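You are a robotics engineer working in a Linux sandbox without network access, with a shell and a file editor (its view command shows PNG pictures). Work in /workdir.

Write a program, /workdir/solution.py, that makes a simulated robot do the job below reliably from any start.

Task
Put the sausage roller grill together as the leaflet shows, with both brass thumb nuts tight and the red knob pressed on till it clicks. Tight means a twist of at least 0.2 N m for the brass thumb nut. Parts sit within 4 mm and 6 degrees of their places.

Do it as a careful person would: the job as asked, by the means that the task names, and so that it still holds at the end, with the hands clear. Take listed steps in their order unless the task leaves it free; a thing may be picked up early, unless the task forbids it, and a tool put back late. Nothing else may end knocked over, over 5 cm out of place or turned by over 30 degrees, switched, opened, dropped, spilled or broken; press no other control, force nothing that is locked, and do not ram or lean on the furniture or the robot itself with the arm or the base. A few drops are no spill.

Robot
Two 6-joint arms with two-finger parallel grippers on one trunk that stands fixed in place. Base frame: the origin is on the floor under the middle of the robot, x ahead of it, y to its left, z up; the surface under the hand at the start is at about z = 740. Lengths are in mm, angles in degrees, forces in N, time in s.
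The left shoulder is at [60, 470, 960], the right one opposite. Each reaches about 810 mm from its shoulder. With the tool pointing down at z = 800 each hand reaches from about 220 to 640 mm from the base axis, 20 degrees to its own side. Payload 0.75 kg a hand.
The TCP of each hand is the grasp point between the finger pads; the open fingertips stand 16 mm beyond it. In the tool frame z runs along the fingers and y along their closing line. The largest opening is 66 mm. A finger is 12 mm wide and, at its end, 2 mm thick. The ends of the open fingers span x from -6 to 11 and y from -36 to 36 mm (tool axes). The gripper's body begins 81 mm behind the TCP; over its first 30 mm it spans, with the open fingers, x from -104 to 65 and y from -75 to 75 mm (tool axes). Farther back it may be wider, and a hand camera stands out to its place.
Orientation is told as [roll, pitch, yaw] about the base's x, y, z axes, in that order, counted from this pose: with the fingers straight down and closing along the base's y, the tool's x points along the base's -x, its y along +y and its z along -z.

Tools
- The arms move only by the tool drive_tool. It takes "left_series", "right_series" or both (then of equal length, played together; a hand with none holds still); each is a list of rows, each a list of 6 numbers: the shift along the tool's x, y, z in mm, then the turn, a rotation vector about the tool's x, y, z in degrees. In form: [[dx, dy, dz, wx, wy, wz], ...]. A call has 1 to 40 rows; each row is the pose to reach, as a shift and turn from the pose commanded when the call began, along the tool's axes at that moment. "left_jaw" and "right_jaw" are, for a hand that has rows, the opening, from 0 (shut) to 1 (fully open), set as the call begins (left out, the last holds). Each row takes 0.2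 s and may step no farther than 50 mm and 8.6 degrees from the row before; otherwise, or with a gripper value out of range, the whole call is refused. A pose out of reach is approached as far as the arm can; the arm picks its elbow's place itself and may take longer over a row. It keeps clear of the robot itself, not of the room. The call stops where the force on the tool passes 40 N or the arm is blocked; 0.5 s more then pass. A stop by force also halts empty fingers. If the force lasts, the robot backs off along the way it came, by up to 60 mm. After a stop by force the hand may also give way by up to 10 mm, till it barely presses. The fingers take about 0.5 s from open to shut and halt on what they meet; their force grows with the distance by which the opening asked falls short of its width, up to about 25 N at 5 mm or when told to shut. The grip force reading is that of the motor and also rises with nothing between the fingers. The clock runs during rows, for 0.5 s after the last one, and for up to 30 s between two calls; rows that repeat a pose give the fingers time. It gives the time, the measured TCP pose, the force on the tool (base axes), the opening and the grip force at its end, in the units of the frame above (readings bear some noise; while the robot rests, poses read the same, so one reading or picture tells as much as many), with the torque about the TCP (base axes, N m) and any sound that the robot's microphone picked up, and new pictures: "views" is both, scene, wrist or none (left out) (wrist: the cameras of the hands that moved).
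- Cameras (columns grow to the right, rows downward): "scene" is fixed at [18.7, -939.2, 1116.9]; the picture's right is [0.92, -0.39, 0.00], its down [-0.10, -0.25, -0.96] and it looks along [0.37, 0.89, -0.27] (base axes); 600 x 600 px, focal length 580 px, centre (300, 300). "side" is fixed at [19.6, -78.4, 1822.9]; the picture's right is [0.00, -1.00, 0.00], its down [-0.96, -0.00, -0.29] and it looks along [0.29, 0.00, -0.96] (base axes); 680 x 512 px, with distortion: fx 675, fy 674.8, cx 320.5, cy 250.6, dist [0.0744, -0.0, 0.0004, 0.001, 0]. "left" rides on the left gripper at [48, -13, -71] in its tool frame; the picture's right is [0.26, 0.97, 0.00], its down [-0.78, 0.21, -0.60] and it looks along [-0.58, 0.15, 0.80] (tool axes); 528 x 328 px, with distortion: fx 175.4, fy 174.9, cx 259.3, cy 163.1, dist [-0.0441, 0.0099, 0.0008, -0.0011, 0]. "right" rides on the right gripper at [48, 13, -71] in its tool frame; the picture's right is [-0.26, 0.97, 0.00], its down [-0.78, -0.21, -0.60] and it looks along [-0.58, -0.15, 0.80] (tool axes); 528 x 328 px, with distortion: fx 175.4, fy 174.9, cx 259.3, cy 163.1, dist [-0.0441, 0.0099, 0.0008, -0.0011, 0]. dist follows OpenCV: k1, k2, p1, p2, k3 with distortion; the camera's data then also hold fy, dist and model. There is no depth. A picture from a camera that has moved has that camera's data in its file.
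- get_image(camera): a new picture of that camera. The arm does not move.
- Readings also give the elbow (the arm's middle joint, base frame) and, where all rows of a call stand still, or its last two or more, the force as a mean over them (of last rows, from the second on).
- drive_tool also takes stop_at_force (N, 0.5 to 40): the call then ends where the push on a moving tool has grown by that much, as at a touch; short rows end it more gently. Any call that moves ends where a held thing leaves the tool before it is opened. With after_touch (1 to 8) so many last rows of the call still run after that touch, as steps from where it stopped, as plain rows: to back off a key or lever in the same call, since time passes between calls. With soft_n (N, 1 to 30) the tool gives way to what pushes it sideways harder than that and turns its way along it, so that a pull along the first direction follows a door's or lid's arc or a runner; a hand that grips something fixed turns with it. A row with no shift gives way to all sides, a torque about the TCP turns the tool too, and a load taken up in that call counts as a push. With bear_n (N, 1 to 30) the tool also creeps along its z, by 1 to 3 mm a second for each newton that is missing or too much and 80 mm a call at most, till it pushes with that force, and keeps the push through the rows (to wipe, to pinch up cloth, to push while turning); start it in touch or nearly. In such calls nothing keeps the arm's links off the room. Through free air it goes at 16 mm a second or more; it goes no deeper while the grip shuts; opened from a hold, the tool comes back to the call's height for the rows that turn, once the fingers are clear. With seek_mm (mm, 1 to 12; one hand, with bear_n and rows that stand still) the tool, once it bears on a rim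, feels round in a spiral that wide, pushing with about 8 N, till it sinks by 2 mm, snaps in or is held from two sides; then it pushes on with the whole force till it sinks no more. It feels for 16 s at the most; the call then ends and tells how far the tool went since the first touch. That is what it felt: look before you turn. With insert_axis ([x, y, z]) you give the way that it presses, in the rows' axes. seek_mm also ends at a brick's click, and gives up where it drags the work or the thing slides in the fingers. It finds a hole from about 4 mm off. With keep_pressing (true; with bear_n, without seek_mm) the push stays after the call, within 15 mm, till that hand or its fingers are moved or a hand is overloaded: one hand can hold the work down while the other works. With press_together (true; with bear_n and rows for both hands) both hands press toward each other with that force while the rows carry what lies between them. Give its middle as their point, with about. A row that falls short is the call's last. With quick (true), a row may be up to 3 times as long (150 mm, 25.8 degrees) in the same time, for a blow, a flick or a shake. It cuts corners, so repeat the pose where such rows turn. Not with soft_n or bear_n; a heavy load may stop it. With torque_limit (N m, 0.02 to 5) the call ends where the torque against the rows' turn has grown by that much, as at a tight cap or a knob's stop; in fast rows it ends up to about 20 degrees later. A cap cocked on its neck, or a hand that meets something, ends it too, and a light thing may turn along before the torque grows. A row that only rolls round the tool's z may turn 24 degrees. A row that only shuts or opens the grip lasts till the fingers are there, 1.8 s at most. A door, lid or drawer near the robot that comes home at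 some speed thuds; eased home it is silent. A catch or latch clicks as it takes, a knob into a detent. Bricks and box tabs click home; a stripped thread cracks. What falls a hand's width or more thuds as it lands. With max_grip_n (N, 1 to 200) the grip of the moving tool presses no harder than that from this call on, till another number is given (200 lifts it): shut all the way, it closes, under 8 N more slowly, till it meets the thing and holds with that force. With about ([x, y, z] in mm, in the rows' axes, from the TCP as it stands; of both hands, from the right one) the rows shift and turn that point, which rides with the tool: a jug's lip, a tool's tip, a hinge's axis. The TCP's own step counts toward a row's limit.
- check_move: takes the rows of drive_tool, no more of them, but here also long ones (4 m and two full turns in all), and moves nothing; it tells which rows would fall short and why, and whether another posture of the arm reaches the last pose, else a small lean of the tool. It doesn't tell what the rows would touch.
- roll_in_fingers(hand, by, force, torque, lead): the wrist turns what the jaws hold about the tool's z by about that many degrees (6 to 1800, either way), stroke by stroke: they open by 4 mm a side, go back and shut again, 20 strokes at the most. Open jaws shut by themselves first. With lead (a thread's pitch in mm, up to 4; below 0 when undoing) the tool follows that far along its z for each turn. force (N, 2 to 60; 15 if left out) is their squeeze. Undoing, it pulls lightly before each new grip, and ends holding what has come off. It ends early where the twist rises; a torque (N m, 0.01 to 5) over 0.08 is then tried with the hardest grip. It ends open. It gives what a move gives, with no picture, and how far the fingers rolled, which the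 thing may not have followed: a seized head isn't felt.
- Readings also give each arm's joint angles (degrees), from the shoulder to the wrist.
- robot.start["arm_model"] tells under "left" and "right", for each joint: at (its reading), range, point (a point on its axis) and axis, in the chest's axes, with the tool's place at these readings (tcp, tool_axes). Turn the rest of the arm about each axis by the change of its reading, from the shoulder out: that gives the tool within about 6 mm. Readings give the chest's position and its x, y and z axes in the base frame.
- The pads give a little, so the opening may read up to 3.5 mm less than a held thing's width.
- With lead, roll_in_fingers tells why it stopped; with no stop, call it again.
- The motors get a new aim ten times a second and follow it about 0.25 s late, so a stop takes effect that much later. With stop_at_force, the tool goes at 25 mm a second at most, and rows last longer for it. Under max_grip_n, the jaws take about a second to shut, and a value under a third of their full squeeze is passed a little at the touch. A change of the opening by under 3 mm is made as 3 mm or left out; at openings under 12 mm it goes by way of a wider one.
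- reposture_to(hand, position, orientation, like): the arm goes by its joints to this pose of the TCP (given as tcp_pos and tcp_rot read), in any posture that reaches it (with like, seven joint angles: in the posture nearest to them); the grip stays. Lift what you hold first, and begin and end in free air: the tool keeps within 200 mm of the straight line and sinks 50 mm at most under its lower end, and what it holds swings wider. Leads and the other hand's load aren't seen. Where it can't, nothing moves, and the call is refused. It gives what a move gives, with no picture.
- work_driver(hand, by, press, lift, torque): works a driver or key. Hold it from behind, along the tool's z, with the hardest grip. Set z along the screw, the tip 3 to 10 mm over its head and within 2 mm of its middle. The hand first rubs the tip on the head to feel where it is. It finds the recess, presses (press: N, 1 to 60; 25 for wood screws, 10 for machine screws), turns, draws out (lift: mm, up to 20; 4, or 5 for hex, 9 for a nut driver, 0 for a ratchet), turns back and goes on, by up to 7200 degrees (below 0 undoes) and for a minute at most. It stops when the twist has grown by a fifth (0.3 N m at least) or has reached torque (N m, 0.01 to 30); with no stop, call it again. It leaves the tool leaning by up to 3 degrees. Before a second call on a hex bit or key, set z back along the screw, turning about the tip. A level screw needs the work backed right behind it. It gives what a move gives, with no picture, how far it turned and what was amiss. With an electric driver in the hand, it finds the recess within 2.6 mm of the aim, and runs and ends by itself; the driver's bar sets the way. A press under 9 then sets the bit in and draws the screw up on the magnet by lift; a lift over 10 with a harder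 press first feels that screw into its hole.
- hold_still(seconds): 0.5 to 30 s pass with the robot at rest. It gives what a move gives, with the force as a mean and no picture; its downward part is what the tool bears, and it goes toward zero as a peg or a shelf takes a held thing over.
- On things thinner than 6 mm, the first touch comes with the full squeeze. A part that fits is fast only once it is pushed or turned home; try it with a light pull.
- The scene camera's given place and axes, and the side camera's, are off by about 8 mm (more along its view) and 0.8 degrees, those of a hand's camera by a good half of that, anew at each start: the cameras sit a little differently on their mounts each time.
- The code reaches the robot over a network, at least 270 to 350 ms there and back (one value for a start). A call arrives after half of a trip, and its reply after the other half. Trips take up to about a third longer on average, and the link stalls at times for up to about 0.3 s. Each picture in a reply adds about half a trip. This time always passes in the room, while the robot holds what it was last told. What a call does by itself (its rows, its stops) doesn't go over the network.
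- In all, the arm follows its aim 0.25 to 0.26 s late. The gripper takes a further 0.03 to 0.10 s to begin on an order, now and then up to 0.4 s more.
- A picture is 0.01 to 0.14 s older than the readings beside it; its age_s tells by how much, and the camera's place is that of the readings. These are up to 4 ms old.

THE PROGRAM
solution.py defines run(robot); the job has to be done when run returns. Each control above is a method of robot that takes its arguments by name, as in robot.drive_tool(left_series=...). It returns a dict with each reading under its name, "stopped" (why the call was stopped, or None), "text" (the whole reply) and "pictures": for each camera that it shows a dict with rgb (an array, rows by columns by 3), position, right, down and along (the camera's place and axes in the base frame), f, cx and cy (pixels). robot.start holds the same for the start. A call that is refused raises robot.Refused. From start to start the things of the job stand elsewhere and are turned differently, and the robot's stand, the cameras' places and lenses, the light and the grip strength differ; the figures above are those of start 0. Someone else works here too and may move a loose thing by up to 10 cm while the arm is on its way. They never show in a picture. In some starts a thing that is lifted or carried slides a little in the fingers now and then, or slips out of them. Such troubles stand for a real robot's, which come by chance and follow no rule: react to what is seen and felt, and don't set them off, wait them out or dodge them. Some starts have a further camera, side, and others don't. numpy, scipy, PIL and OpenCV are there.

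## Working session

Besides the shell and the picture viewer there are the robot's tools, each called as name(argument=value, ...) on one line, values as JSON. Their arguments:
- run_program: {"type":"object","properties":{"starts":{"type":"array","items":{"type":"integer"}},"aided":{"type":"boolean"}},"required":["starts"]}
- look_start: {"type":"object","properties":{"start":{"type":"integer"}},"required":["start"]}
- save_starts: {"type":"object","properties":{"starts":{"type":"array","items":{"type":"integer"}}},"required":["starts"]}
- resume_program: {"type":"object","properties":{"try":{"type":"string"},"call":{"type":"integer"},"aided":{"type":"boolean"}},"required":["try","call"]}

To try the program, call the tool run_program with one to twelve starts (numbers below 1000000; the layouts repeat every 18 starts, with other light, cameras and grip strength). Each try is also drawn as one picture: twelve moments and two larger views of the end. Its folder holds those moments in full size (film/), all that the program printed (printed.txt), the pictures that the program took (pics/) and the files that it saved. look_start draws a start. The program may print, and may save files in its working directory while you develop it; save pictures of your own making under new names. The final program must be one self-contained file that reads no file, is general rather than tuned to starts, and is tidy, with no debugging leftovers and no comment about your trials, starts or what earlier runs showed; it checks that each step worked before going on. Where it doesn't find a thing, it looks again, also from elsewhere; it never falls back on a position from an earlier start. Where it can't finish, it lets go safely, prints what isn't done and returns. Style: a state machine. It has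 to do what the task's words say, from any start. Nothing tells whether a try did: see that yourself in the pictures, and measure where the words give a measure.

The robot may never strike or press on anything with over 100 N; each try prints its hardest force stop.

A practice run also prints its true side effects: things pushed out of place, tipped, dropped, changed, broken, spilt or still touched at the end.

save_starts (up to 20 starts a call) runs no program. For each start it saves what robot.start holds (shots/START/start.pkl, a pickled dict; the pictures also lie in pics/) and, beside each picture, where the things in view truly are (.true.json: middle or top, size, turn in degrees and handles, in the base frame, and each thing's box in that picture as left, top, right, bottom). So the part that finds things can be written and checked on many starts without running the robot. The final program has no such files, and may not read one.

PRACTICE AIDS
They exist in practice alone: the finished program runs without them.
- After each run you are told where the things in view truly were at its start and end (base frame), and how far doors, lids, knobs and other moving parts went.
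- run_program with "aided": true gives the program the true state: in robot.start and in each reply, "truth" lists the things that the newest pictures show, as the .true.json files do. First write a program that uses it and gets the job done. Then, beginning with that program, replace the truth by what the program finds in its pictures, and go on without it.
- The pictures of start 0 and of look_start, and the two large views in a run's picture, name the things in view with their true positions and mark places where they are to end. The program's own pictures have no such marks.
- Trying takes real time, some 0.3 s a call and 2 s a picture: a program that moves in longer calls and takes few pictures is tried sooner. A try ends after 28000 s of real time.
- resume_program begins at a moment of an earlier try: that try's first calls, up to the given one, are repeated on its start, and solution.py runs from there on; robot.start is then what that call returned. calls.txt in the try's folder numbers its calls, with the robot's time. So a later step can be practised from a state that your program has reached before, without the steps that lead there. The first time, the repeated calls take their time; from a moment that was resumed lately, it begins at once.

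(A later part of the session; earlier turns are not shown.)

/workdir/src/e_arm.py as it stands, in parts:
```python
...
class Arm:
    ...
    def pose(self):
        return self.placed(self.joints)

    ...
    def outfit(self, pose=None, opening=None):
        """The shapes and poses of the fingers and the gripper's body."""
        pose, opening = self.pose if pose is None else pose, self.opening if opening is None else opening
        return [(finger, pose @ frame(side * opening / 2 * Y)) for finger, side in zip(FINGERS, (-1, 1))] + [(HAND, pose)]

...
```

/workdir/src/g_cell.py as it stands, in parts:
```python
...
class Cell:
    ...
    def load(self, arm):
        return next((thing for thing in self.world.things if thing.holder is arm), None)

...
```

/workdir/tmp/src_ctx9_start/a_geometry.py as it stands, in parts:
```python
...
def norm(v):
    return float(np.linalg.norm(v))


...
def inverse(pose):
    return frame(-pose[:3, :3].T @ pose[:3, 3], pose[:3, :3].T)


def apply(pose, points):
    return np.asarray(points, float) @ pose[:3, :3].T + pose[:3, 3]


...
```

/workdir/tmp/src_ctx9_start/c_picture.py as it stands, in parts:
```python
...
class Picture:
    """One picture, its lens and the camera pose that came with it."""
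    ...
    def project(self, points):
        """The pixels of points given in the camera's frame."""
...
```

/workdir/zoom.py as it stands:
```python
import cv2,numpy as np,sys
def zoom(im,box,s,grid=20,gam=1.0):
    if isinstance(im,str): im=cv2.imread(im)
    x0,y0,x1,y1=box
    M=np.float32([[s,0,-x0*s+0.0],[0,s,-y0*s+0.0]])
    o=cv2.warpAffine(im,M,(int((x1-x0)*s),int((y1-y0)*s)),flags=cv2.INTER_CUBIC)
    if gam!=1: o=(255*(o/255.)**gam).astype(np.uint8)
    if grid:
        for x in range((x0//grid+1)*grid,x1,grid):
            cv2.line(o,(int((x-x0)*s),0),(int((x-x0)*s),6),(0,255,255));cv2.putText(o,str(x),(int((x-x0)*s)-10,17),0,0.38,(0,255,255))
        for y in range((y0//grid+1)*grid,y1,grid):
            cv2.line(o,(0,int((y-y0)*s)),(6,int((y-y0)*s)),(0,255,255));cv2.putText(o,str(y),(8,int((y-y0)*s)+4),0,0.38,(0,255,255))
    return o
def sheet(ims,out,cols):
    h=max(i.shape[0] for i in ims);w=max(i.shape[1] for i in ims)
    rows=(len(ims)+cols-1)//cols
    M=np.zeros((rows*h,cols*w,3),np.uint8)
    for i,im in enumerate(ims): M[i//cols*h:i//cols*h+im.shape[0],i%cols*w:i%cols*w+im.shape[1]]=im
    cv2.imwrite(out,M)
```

View /workdir/tmp/a.png

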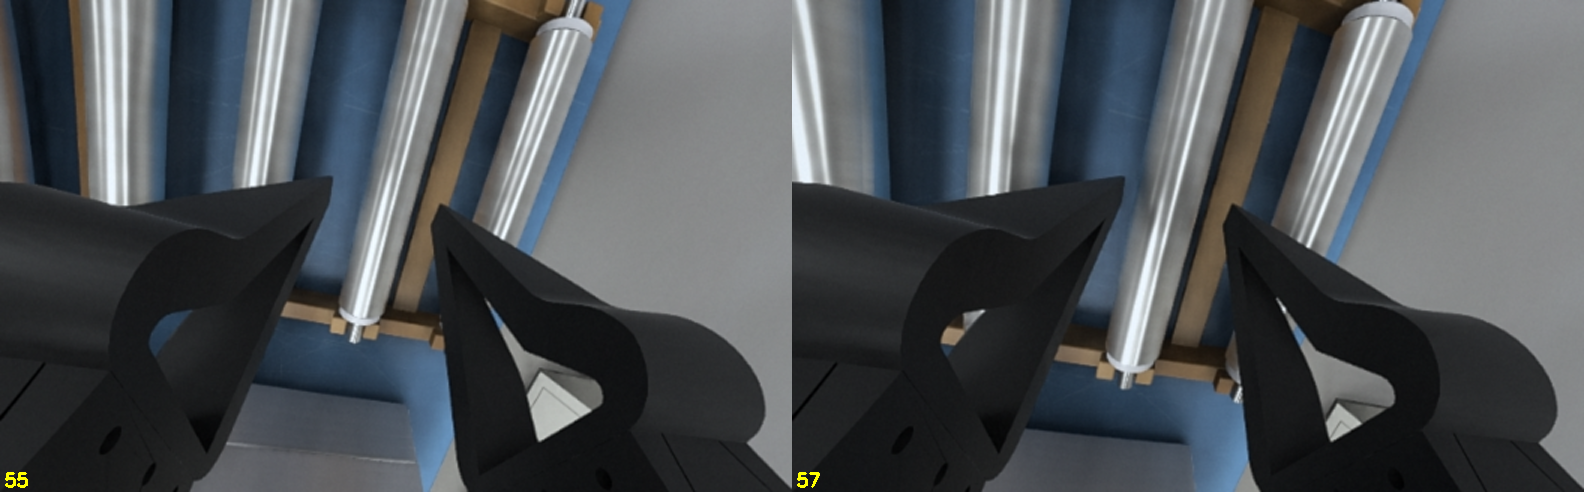

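```bash
cd /workdir/dev; cat > t59.py <<'E'
from env import *
ims=[]
for n in (0,3,8,12):
    d=pickle.load(open(f'/workdir/shots/{n}/start.pkl','rb'));p=Picture(d['pictures']['scene'])
    class R: start=d
    arm=Arm(R,'right',[]);s=6
    c=p.project(apply(inverse(p.given),apply(arm.pose,(-20,0,-100))[None]))[0];h=int(150*p.focal[0]/norm(arm.pose[:3,3]-p.given[:3,3]))
    x0,y0=int(c[0])-h,int(c[1])-h
    im=cv2.resize(np.pad(np.clip(p.rgb*1.8,0,255).astype(np.uint8)[...,::-1],((200,200),(200,200),(0,0)))[y0+200:y0+200+2*h,x0+200:x0+200+2*h],(760,760),interpolation=cv2.INTER_CUBIC);s=760/(2*h)
    for sh,po in arm.outfit():
        for q in p.project(apply(inverse(p.given)@po,sh.points[::2])):
            cv2.circle(im,tuple(((q-(x0,y0)+.5)*s).astype(int)),1,(0,255,255),-1)
    ims.append(im);print(n,p.given[:3,3],arm.pose[:3,3])
sheet(ims,'/workdir/tmp/a.png',2)
E
export OMP_NUM_THREADS=1 OPENBLAS_NUM_THREADS=1; python t59.py
```

```text
0 [  18.7 -939.2 1116.9] [ 324.6 -137.7 1041.3]
3 [ 113.6  795.8 1074.8] [ 324.1 -139.8 1026.7]
8 [   29.9 -1637.1  1595.2] [ 275.1  -86.8 1071.6]
12 [  75.9  771.2 1192.4] [ 339.7  -96.5 1036.3]
```

View /workdir/tmp/a.png

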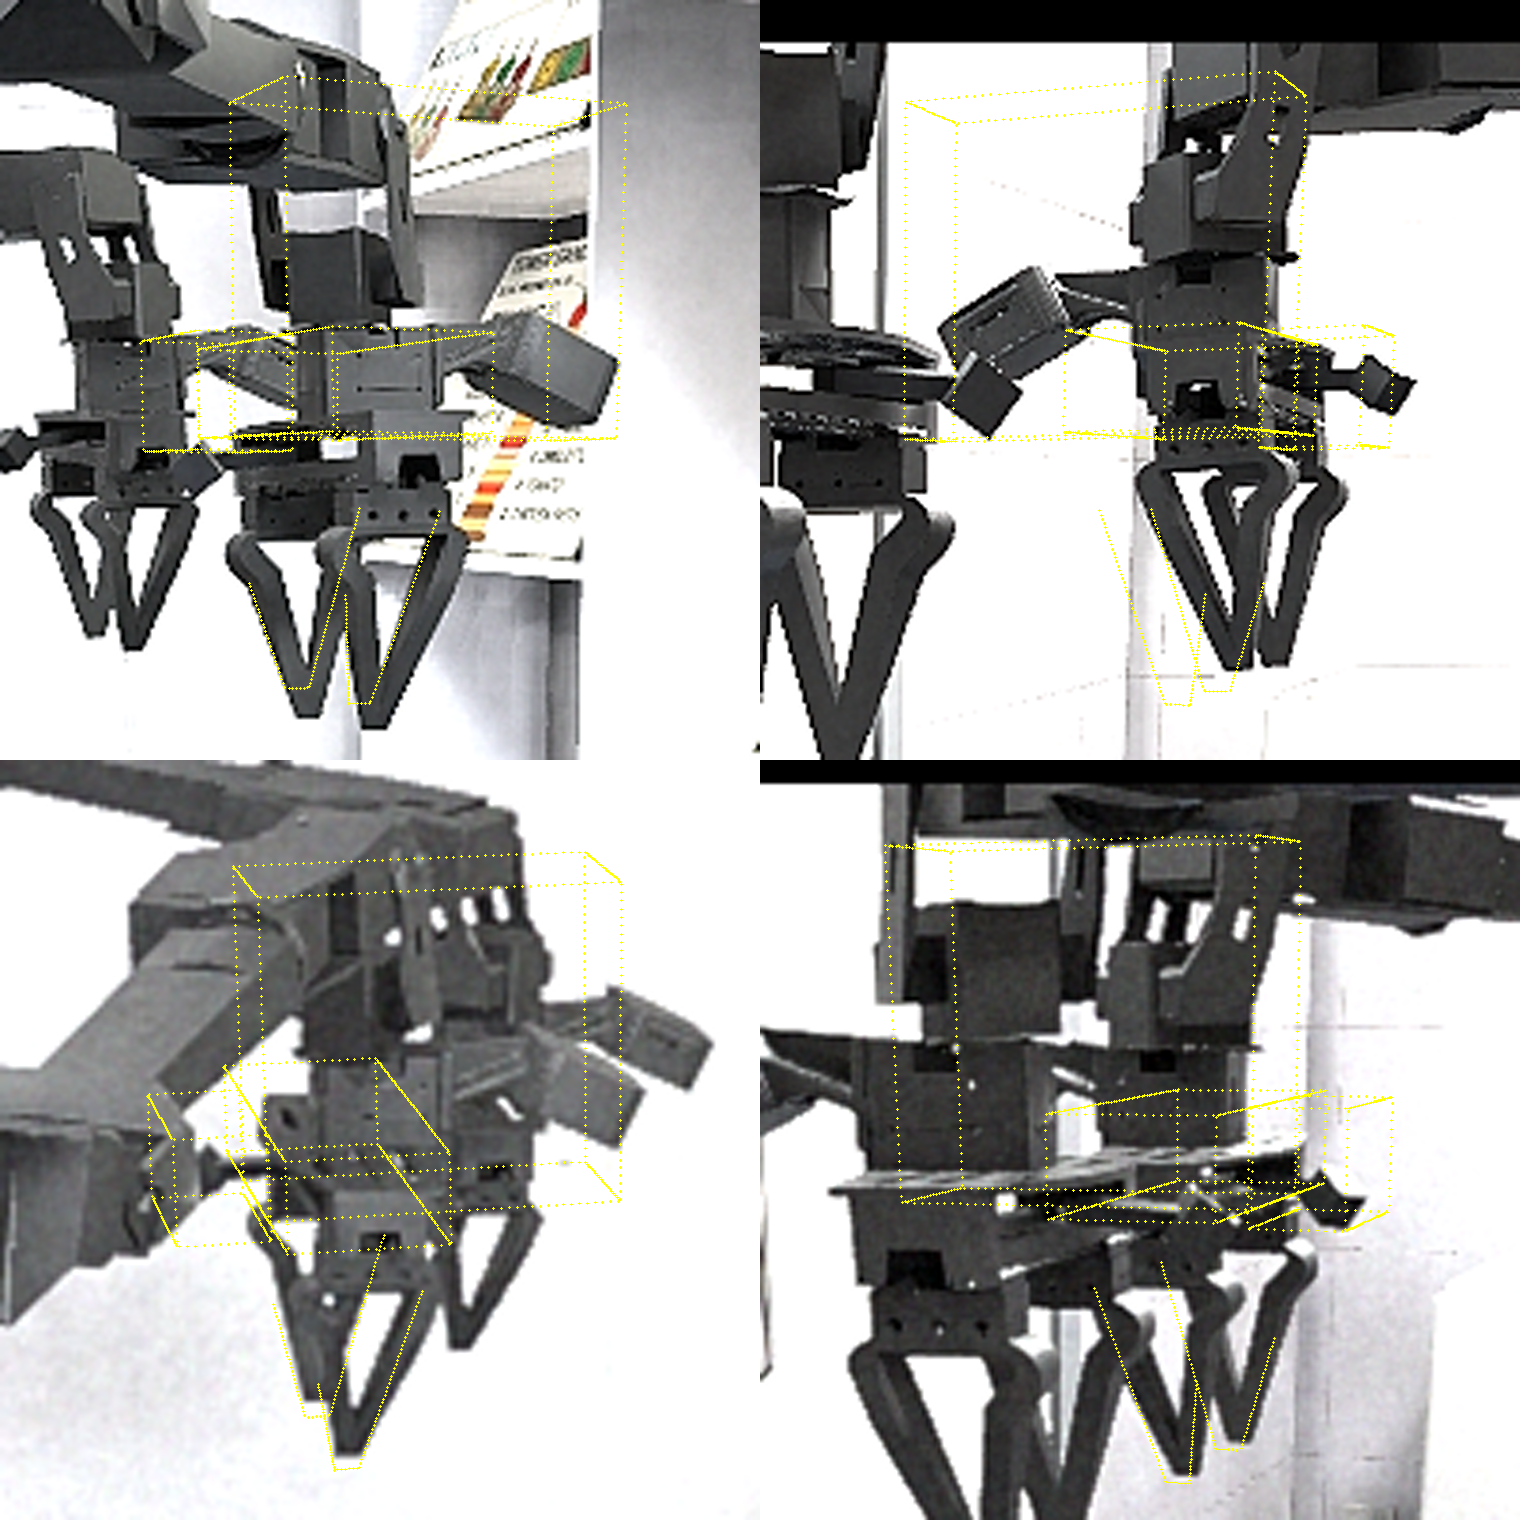

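```bash
cd /workdir; ls; wc -l src/*; grep -n "hand_shape" -A22 src/d_parts.py | head -70
```

```text
__pycache__
build.py
dev
lst.py
mont.py
pics
runs
shots
solution.py
src
start0
stub.sh
tmp
zoom.py
   106 src/a_geometry.py
   129 src/b_shapes.py
   197 src/c_picture.py
   162 src/d_parts.py
   244 src/e_arm.py
   359 src/f_world.py
   150 src/g_cell.py
   223 src/h_plan.py
    99 src/i_handling.py
   220 src/j_fitting.py
   184 src/k_machine.py
  2073 total
141:def hand_shape():
142-    """The gripper's body and the housings on either side of it, in tool axes."""
143-    shape = Shape()
144-    shape.box((-30, 30), (-75, 75), (-115, -81), BLACK)
145-    shape.box((-104, 30), (-30, 30), (-200, -81), BLACK)
146-    shape.box((30, 65), (-35, 35), (-115, -75), BLACK)
147-    return shape.finish()
148-
149-
150-def room_shape():
151-    """The table, and the room behind the board where the leaflet leans, in the board's frame."""
152-    shape, table = Shape(), TABLE_TOP - BOARD_TOP
153-    shape.box((-600, 600), (-900, 900), (table - 100, table), NOTHING)
154-    shape.prism([(180, -330, table), (420, -330, table), (420, -330, 260), (290, -330, 260)], 660 * Y, NOTHING)
155-    return shape.finish()
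156-
157-
158-SHAPES = {"board": board_shape(), "body": body_shape(), "pan": pan_shape(), "roller": roller_shape(),
159-          "bar": bar_shape(), "nut": nut_shape(), "knob": knob_shape(), "cradle": cradle_shape()}
160-SEATS = [frame((1 + 58 * k, 0, CRADLE_HEIGHT)) for k in range(-2, 3)]
161:FINGERS, HAND, ROOM = (finger_shape(-1), finger_shape(1)), hand_shape(), room_shape()
162-HAND_CORNERS = HAND.skin[ConvexHull(HAND.skin).vertices]
```

```bash
cd /workdir; cat src/a_geometry.py src/b_shapes.py src/d_parts.py
```

```text
"""Puts the sausage roller grill together: pan, five rollers, two keeper bars, two thumb nuts, knob.

The hand cameras match edge models of the parts to every picture. One filter keeps the poses of the
parts and the errors of the arms, so all moves are planned in true coordinates. Units: mm and degrees.
"""
import collections
import functools
import itertools
import operator
import re

import cv2
import numpy as np
from scipy.spatial import ConvexHull
from scipy.spatial.transform import Rotation

# ---------------------------------------------------------------- geometry

X, Y, Z = np.eye(3)
DOWN = np.diag([-1.0, 1.0, -1.0])
RAD = np.pi / 180


def unit(v):
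    v = np.asarray(v, float)
    return v / np.maximum(np.linalg.norm(v, axis=-1, keepdims=True), 1e-12)


def norm(v):
    return float(np.linalg.norm(v))


def turn(vector):
    """The rotation matrix of a rotation vector."""
    return cv2.Rodrigues(np.asarray(vector, float) * RAD)[0]


def turn_vector(rotation):
    return Rotation.from_matrix(rotation[:3, :3]).as_rotvec(degrees=True)


def frame(position=(0, 0, 0), rotation=None):
    pose = np.eye(4)
    pose[:3, 3] = position
    if rotation is not None:
        pose[:3, :3] = rotation
    return pose


def flat(x, y, z, yaw=0.0):
    return frame((x, y, z), turn(yaw * Z))


def inverse(pose):
    return frame(-pose[:3, :3].T @ pose[:3, 3], pose[:3, :3].T)


def apply(pose, points):
    return np.asarray(points, float) @ pose[:3, :3].T + pose[:3, 3]


def shifted(pose, shift):
    return frame(pose[:3, 3] + shift, pose[:3, :3])


def nudged(pose, twist):
    """The pose after a shift and a turn about its own origin, both along the outer axes."""
    return frame(pose[:3, 3] + twist[:3], turn(twist[3:]) @ pose[:3, :3])


def difference(pose, start):
    """The twist with which nudged() takes start to pose."""
    return np.r_[pose[:3, 3] - start[:3, 3], turn_vector(pose[:3, :3] @ start[:3, :3].T)]


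def yaw_of(pose):
    return float(np.degrees(np.arctan2(pose[1, 0], pose[0, 0])))


def heading(angle):
    return np.array([np.cos(angle * RAD), np.sin(angle * RAD), 0.0])


def wrap(angle):
    return (angle + 180) % 360 - 180


def angle_between(a, b):
    return float(np.degrees(np.arccos(np.clip(unit(a) @ unit(b), -1, 1))))


def swing(a, b):
    """The least rotation that takes direction a to direction b."""
    axis = np.cross(a, b)
    return turn((unit(axis) if norm(axis) > 1e-9 else across(a)[0]) * angle_between(a, b))


def across(axis):
    """Two unit vectors at right angles to the axis and to each other."""
    first = unit(np.cross(X if abs(unit(axis)[0]) < 0.9 else Y, axis))
    return first, np.cross(unit(axis), first)


def pointing(yaw, tilt=0.0, azimuth=0.0):
    """A tool that points down with some yaw, and then leans so that its tip swings toward an azimuth."""
    return turn(tilt * heading(azimuth - 90)) @ turn(yaw * Z) @ DOWN


# ---------------------------------------------------------------- shapes

NOTHING, STEEL, BLUE, BLACK, BRASS, RED, WOOD, INK = range(8)
COLOURS = np.array([[140, 140, 140], [150, 150, 150], [70, 112, 160], [42, 42, 44], [170, 130, 35],
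                    [170, 45, 55], [115, 82, 48], [14, 14, 14]], float)
BORDER, DARK_LINE = 0, 1
FAR = 30.0


class Shape:
    """Convex solids, and the edges, rods and printed marks that a camera can see on them."""

    def __init__(self):
        self.solids, self.curves, self.rods, self.skin = [], [], [], []

    def solid(self, corners, material):
        corners = np.asarray(corners, float)
        hull = ConvexHull(corners)
        planes = np.unique(hull.equations.round(7), axis=0)
        for a, b in {tuple(sorted(pair)) for face in hull.simplices for pair in itertools.combinations(face, 2)}:
            self.skin.append(np.linspace(corners[a], corners[b], min(int(norm(corners[b] - corners[a]) / 5), 40) + 2))
        middle = (corners.min(0) + corners.max(0)) / 2
        self.skin.append(corners.mean(0)[None])
        self.solids.append((planes, material, middle, np.linalg.norm(corners - middle, axis=1).max()))

    def line(self, a, b, kind=BORDER, inside=NOTHING, step=1.5):
        a, b = np.asarray(a, float), np.asarray(b, float)
        count = max(1, int(norm(b - a) / step + 0.37))
        share = (np.arange(count)[:, None] + 0.5) / count
        self.curves.append((a + share * (b - a), np.tile((b - a) / count, (count, 1)), kind, inside))

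    def loop(self, corners, inside=NOTHING):
        for a, b in zip(corners, np.roll(corners, -1, axis=0)):
            self.line(a, b, inside=inside)

    def ring(self, centre, axis, radius, inside=NOTHING, count=32):
        u, v = across(axis)
        angle = np.arange(count)[:, None] * 2 * np.pi / count
        along = (v * np.cos(angle) - u * np.sin(angle)) * radius * 2 * np.pi / count
        self.curves.append((centre + radius * (u * np.cos(angle) + v * np.sin(angle)), along, BORDER, inside))

    def prism(self, base, shift, material, edges=True):
        base = np.asarray(base, float)
        self.solid(np.r_[base, base + shift], material)
        if edges:
            self.loop(base)
            self.loop(base + shift)
            for corner in base:
                self.line(corner, corner + shift)

    def box(self, xs, ys, zs, material, edges=True):
        base = [(xs[0], ys[0], zs[0]), (xs[1], ys[0], zs[0]), (xs[1], ys[1], zs[0]), (xs[0], ys[1], zs[0])]
        self.prism(base, (zs[1] - zs[0]) * Z, material, edges)

    def rod(self, a, b, radius, material, rings=(True, True)):
        a, b = np.asarray(a, float), np.asarray(b, float)
        u, v = across(b - a)
        angle = np.arange(16)[:, None] * np.pi / 8
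        self.prism(a + radius * (u * np.cos(angle) + v * np.sin(angle)), b - a, material, edges=False)
        self.rods.append((a, b, radius))
        for end in itertools.compress((a, b), rings):
            self.ring(end, b - a, radius, count=48 if radius > 10 else 16)

    def finish(self):
        self.points = np.concatenate([c[0] for c in self.curves])
        self.steps = np.concatenate([c[1] for c in self.curves])
        self.kinds = np.concatenate([np.full(len(c[0]), c[2]) for c in self.curves])
        self.insides = np.concatenate([np.full(len(c[0]), c[3]) for c in self.curves])
        skin = np.concatenate(self.skin)
        self.skin = skin[np.unique((skin / 2).round(), axis=0, return_index=True)[1]]
        self.low, self.high = skin.min(0), skin.max(0)
        return self

    def gap(self, points):
        """How near the nearest of the points comes, up to FAR; below zero where one lies inside."""
        points = points[((points > self.low - FAR) & (points < self.high + FAR)).all(1)]
        if not len(points):
            return FAR
        return min(FAR, *((points @ planes[:, :3].T + planes[:, 3]).max(1).min() for planes, *_ in self.solids))

    def gap_to_box(self, point):
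        return norm(point - np.clip(point, self.low, self.high))

    def outline(self, eye):
        """Points on all edges as seen from the eye, their steps, kinds and the colour to their left."""
        points, steps = [self.points], [self.steps]
        for a, b, radius in self.rods:
            axis = unit(b - a)
            toward = eye - a - axis * ((eye - a) @ axis)
            near = min(radius / max(norm(toward), 1e-6), 1.0)
            count = max(1, int(norm(b - a) / 1.5 + 0.37))
            share = (np.arange(count)[:, None] + 0.5) / count
            for side in (-1, 1):
                out = near * unit(toward) + side * np.sqrt(1 - near ** 2) * np.cross(axis, unit(toward))
                points.append(a + share * (b - a) + radius * out)
                steps.append(np.tile((b - a) / count, (count, 1)))
        points, steps = np.concatenate(points), np.concatenate(steps)
        more = np.zeros(len(points) - len(self.points), int)
        return points, steps, np.r_[self.kinds, more], np.r_[self.insides, more]

    def cast(self, eye, rays):
        """How many ray lengths each ray goes until it meets the shape, and the material there."""
        depth, material = np.full(len(rays), np.inf), np.zeros(len(rays), int)
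        lengths = (rays ** 2).sum(1)
        for planes, stuff, middle, radius in self.solids:
            offset = middle - eye
            close = np.flatnonzero(offset @ offset - (rays @ offset) ** 2 / lengths < radius ** 2)
            if not len(close):
                continue
            slope = rays[close] @ planes[:, :3].T
            slope[slope == 0] = 1e-12
            reach = -(planes[:, :3] @ eye + planes[:, 3]) / slope
            enter = np.where(slope < 0, reach, -np.inf).max(1)
            leave = np.where(slope > 0, reach, np.inf).min(1)
            hit = (enter < leave) & (enter > 0) & (enter < depth[close])
            depth[close[hit]], material[close[hit]] = enter[hit], stuff
        return depth, material


def gap_between(these, those):
    """The least gap, up to FAR, between two lists of (shape, pose) pairs."""
    least = FAR
    for (first, first_pose), (second, second_pose) in itertools.product(these, those):
        relative = inverse(second_pose) @ first_pose
        if second.gap_to_box(apply(relative, (first.low + first.high) / 2)) < norm(first.high - first.low) / 2 + least:
            least = min(least, second.gap(apply(relative, first.skin)), first.gap(apply(inverse(relative), second.skin)))
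    return least


# ---------------------------------------------------------------- the parts

TABLE_TOP, BOARD_TOP = 740.0, 752.0
BOARD_HALF = np.array([160.0, 440.0])
BODY_HALF = np.array([100.0, 123.5])
WALLS = (-52.5, 117.5)
BAY_MIDDLE, BAY_FLOOR, LIP_TOP, SLOT_BOTTOM, WALL_TOP = 32.5, 46.0, 69.0, 80.0, 108.0
SLOTS = 33.0 * np.arange(-2, 3)
STUD_X, STUD_TOP, PIN_TOP = 90.0, 131.5, 122.0
SPINDLE, BOX_TOP = np.array([-45.1, -94.5, 73.5]), 60.0
ROLLER_RADIUS, PIN_RADIUS, CRADLE_HEIGHT = 12.5, 3.5, 21.5
BAR_HEIGHT, NUT_HEIGHT, NUT_BOSS, NUT_RADIUS, KNOB_HEIGHT, KNOB_RADIUS = 10.5, 16.0, 7.0, 13.0, 21.5, 17.5
FINGERTIP, PAD_MIDDLE = 16.0, 3.0


def rectangle(half, z=0.0):
    return np.array([(-half[0], -half[1], z), (half[0], -half[1], z), (half[0], half[1], z), (-half[0], half[1], z)])


def board_shape():
    shape = Shape()
    shape.prism(rectangle(BOARD_HALF), (TABLE_TOP - BOARD_TOP) * Z, BLUE, edges=False)
    for z in (0, TABLE_TOP - BOARD_TOP):
        shape.loop(rectangle(BOARD_HALF, z))
    return shape.finish()


def body_shape():
    """x runs from the label to the back, y from the control box to the far wall."""
    shape, (deep, wide), feet = Shape(), BODY_HALF, 5.0
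    box_side, bay = WALLS[0] - 6, (WALLS[0] + 6, WALLS[1] - 6)
    shape.box((-deep, deep), (box_side, wide), (feet, BAY_FLOOR), STEEL, edges=False)
    shape.box((-deep, deep), (-wide, box_side), (feet, BOX_TOP), STEEL, edges=False)
    shape.box((deep - 5.4, deep), bay, (BAY_FLOOR, LIP_TOP), STEEL)
    shape.loop(rectangle(BODY_HALF, feet))
    shape.loop(rectangle((deep, (wide + box_side) / 2), BOX_TOP) + (box_side - wide) / 2 * Y)
    shape.loop(rectangle((deep, (bay[1] - bay[0]) / 2), BAY_FLOOR) + BAY_MIDDLE * Y)
    for x in (-deep, deep):
        for y, low, high in ((-wide, feet, BOX_TOP), (box_side, BOX_TOP, WALL_TOP), (bay[0], BAY_FLOOR, WALL_TOP),
                             (bay[1], BAY_FLOOR, WALL_TOP), (wide, feet, WALL_TOP)):
            shape.line((x, y, low), (x, y, high))
    notch = [(-7.5, WALL_TOP), (-4.6, WALL_TOP - 3.3), (-4.6, SLOT_BOTTOM)]
    notch += [(-x, z) for x, z in reversed(notch)]
    comb = [(-deep, WALL_TOP)] + [(slot + x, z) for slot in SLOTS for x, z in notch] + [(deep, WALL_TOP)]
    for wall in WALLS:
        shape.box((-deep, deep), (wall - 6, wall + 6), (BAY_FLOOR, SLOT_BOTTOM), STEEL, edges=False)
        for tooth in np.split(np.array([(-deep, SLOT_BOTTOM), *comb, (deep, SLOT_BOTTOM)]), range(5, 34, 6)):
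            shape.prism([(x, wall - 6, z) for x, z in tooth], 12 * Y, STEEL, edges=False)
        for ((xa, za), (xb, zb)), y in itertools.product(itertools.pairwise(comb), (wall - 6, wall + 6)):
            shape.line((xa, y, za), (xb, y, zb))
        for x, z in comb:
            shape.line((x, wall - 6, z), (x, wall + 6, z))
        for x, top in ((-STUD_X, STUD_TOP), (STUD_X, PIN_TOP)):
            shape.rod((x, wall, WALL_TOP), (x, wall, top), 2.8, STEEL, (False, True))
    dial = np.r_[SPINDLE[:2], BOX_TOP + 1.8]
    shape.rod(dial, SPINDLE, 2.8, STEEL, (False, True))
    shape.ring(np.array([40.5, -94.7, BOX_TOP + 2.4]), Z, 4.3, RED, 16)
    for angle in np.linspace(-120, 120, 11):
        dot = dial + 24 * heading(angle)
        for way in (heading(angle), heading(angle + 90)):
            shape.line(dot - 5 * way, dot + 5 * way, DARK_LINE, step=10)
    for x in np.linspace(-60, 60, 13):
        shape.line((x, -wide, 14), (x, -wide, 39.7), DARK_LINE, step=8)
    shape.loop(np.array([(-deep, 98, 11), (-deep, -34, 11), (-deep, -34, 28), (-deep, 98, 28)]), RED)
    return shape.finish()


def pan_shape():
    """The origin lies under the middle of the tray, and the handle points along -x."""
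    shape, deep, wide, high = Shape(), 94.2, 77.5, 15.2
    shape.box((-deep, deep), (-wide, wide), (0, 2), STEEL, edges=False)
    for side in (-1, 1):
        shape.box(sorted((side * deep, side * (deep - 2.5))), (-wide, wide), (0, high), STEEL, edges=False)
        shape.box((-deep, deep), sorted((side * wide, side * (wide - 2.5))), (0, high), STEEL, edges=False)
    for z in (0, high):
        corners = rectangle((deep, wide), z)
        for a, b in zip(corners, np.roll(corners, -1, axis=0)):
            shape.line(a + 5 * unit(b - a), b - 5 * unit(b - a))
    shape.box((-117.8, -deep), (-21.3, 21.3), (2, 18.4), BLACK)
    return shape.finish()


def roller_shape():
    shape = Shape()
    shape.rod(-74 * Y, 74 * Y, ROLLER_RADIUS, STEEL)
    for end in (-Y, Y):
        shape.rod(74 * end, 78 * end, 10.5, STEEL, (False, True))
        shape.rod(78 * end, 94 * end, PIN_RADIUS, STEEL, (False, True))
    return shape.finish()


def bar_shape():
    shape = Shape()
    shape.prism(rectangle((100, 7.7)), BAR_HEIGHT * Z, BLACK)
    for x in (-STUD_X, STUD_X):
        shape.ring(np.array([x, 0, BAR_HEIGHT]), Z, 3.7, INK, 20)
    return shape.finish()


def nut_shape():
    shape = Shape()
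    shape.rod(NUT_BOSS * Z, NUT_HEIGHT * Z, NUT_RADIUS, BRASS)
    shape.rod(0 * Z, NUT_BOSS * Z, 7, BRASS, (True, False))
    shape.ring(NUT_HEIGHT * Z, Z, 2.6, INK, 16)
    return shape.finish()


def knob_shape():
    shape = Shape()
    shape.rod(0 * Z, KNOB_HEIGHT * Z, KNOB_RADIUS, RED)
    return shape.finish()


def cradle_shape():
    shape = Shape()
    for rail in ((80.4, 90.5), (-90.5, -80.4)):
        shape.box((-135, 135), rail, (0, 17.2), WOOD)
        for x, side in itertools.product(1 + 58 * np.arange(-2, 3), (-1, 1)):
            shape.box(sorted((x + 3.5 * side, x + 13 * side)), rail, (17.2, 24.1), WOOD)
    for x in (-87.2, 87.2):
        shape.box((x - 8, x + 8), (-80.4, 80.4), (0, 4.6), WOOD)
    return shape.finish()


def finger_shape(side):
    """One finger in tool axes, with its pad at y = 0."""
    shape, mirror = Shape(), np.array([1, side, 1])
    far_tip, near_tip, back_tip = mirror * [(-1, 0, FINGERTIP), (8.6, 0, FINGERTIP), (8.6, 2, FINGERTIP)]
    far_root, back_root = mirror * [(-26.1, 6.8, -55), (16.9, 20.2, -25)]
    rest = mirror * [(-1, 2, FINGERTIP), (17, 4, -25), (-26.1, 33.5, -55), (20, 6.8, -45), (20, 29, -45)]
    shape.solid([far_tip, near_tip, back_tip, far_root, back_root, *rest], BLACK)
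    profile = ((20, -38), (27, -45), (31, -52), (31, -62), (-28, -58), (-28, -80), (22, -80))
    shape.solid(mirror * [(x, y, z) for x, z in profile for y in (6, 28)], BLACK)
    for a, b in ((far_tip, near_tip), (far_tip, far_root), (back_tip, back_root)):
        shape.line(a, b, step=0.8)
    return shape.finish()


def hand_shape():
    """The gripper's body and the housings on either side of it, in tool axes."""
    shape = Shape()
    shape.box((-30, 30), (-75, 75), (-115, -81), BLACK)
    shape.box((-104, 30), (-30, 30), (-200, -81), BLACK)
    shape.box((30, 65), (-35, 35), (-115, -75), BLACK)
    return shape.finish()


def room_shape():
    """The table, and the room behind the board where the leaflet leans, in the board's frame."""
    shape, table = Shape(), TABLE_TOP - BOARD_TOP
    shape.box((-600, 600), (-900, 900), (table - 100, table), NOTHING)
    shape.prism([(180, -330, table), (420, -330, table), (420, -330, 260), (290, -330, 260)], 660 * Y, NOTHING)
    return shape.finish()


SHAPES = {"board": board_shape(), "body": body_shape(), "pan": pan_shape(), "roller": roller_shape(),
          "bar": bar_shape(), "nut": nut_shape(), "knob": knob_shape(), "cradle": cradle_shape()}
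SEATS = [frame((1 + 58 * k, 0, CRADLE_HEIGHT)) for k in range(-2, 3)]
FINGERS, HAND, ROOM = (finger_shape(-1), finger_shape(1)), hand_shape(), room_shape()
HAND_CORNERS = HAND.skin[ConvexHull(HAND.skin).vertices]
```

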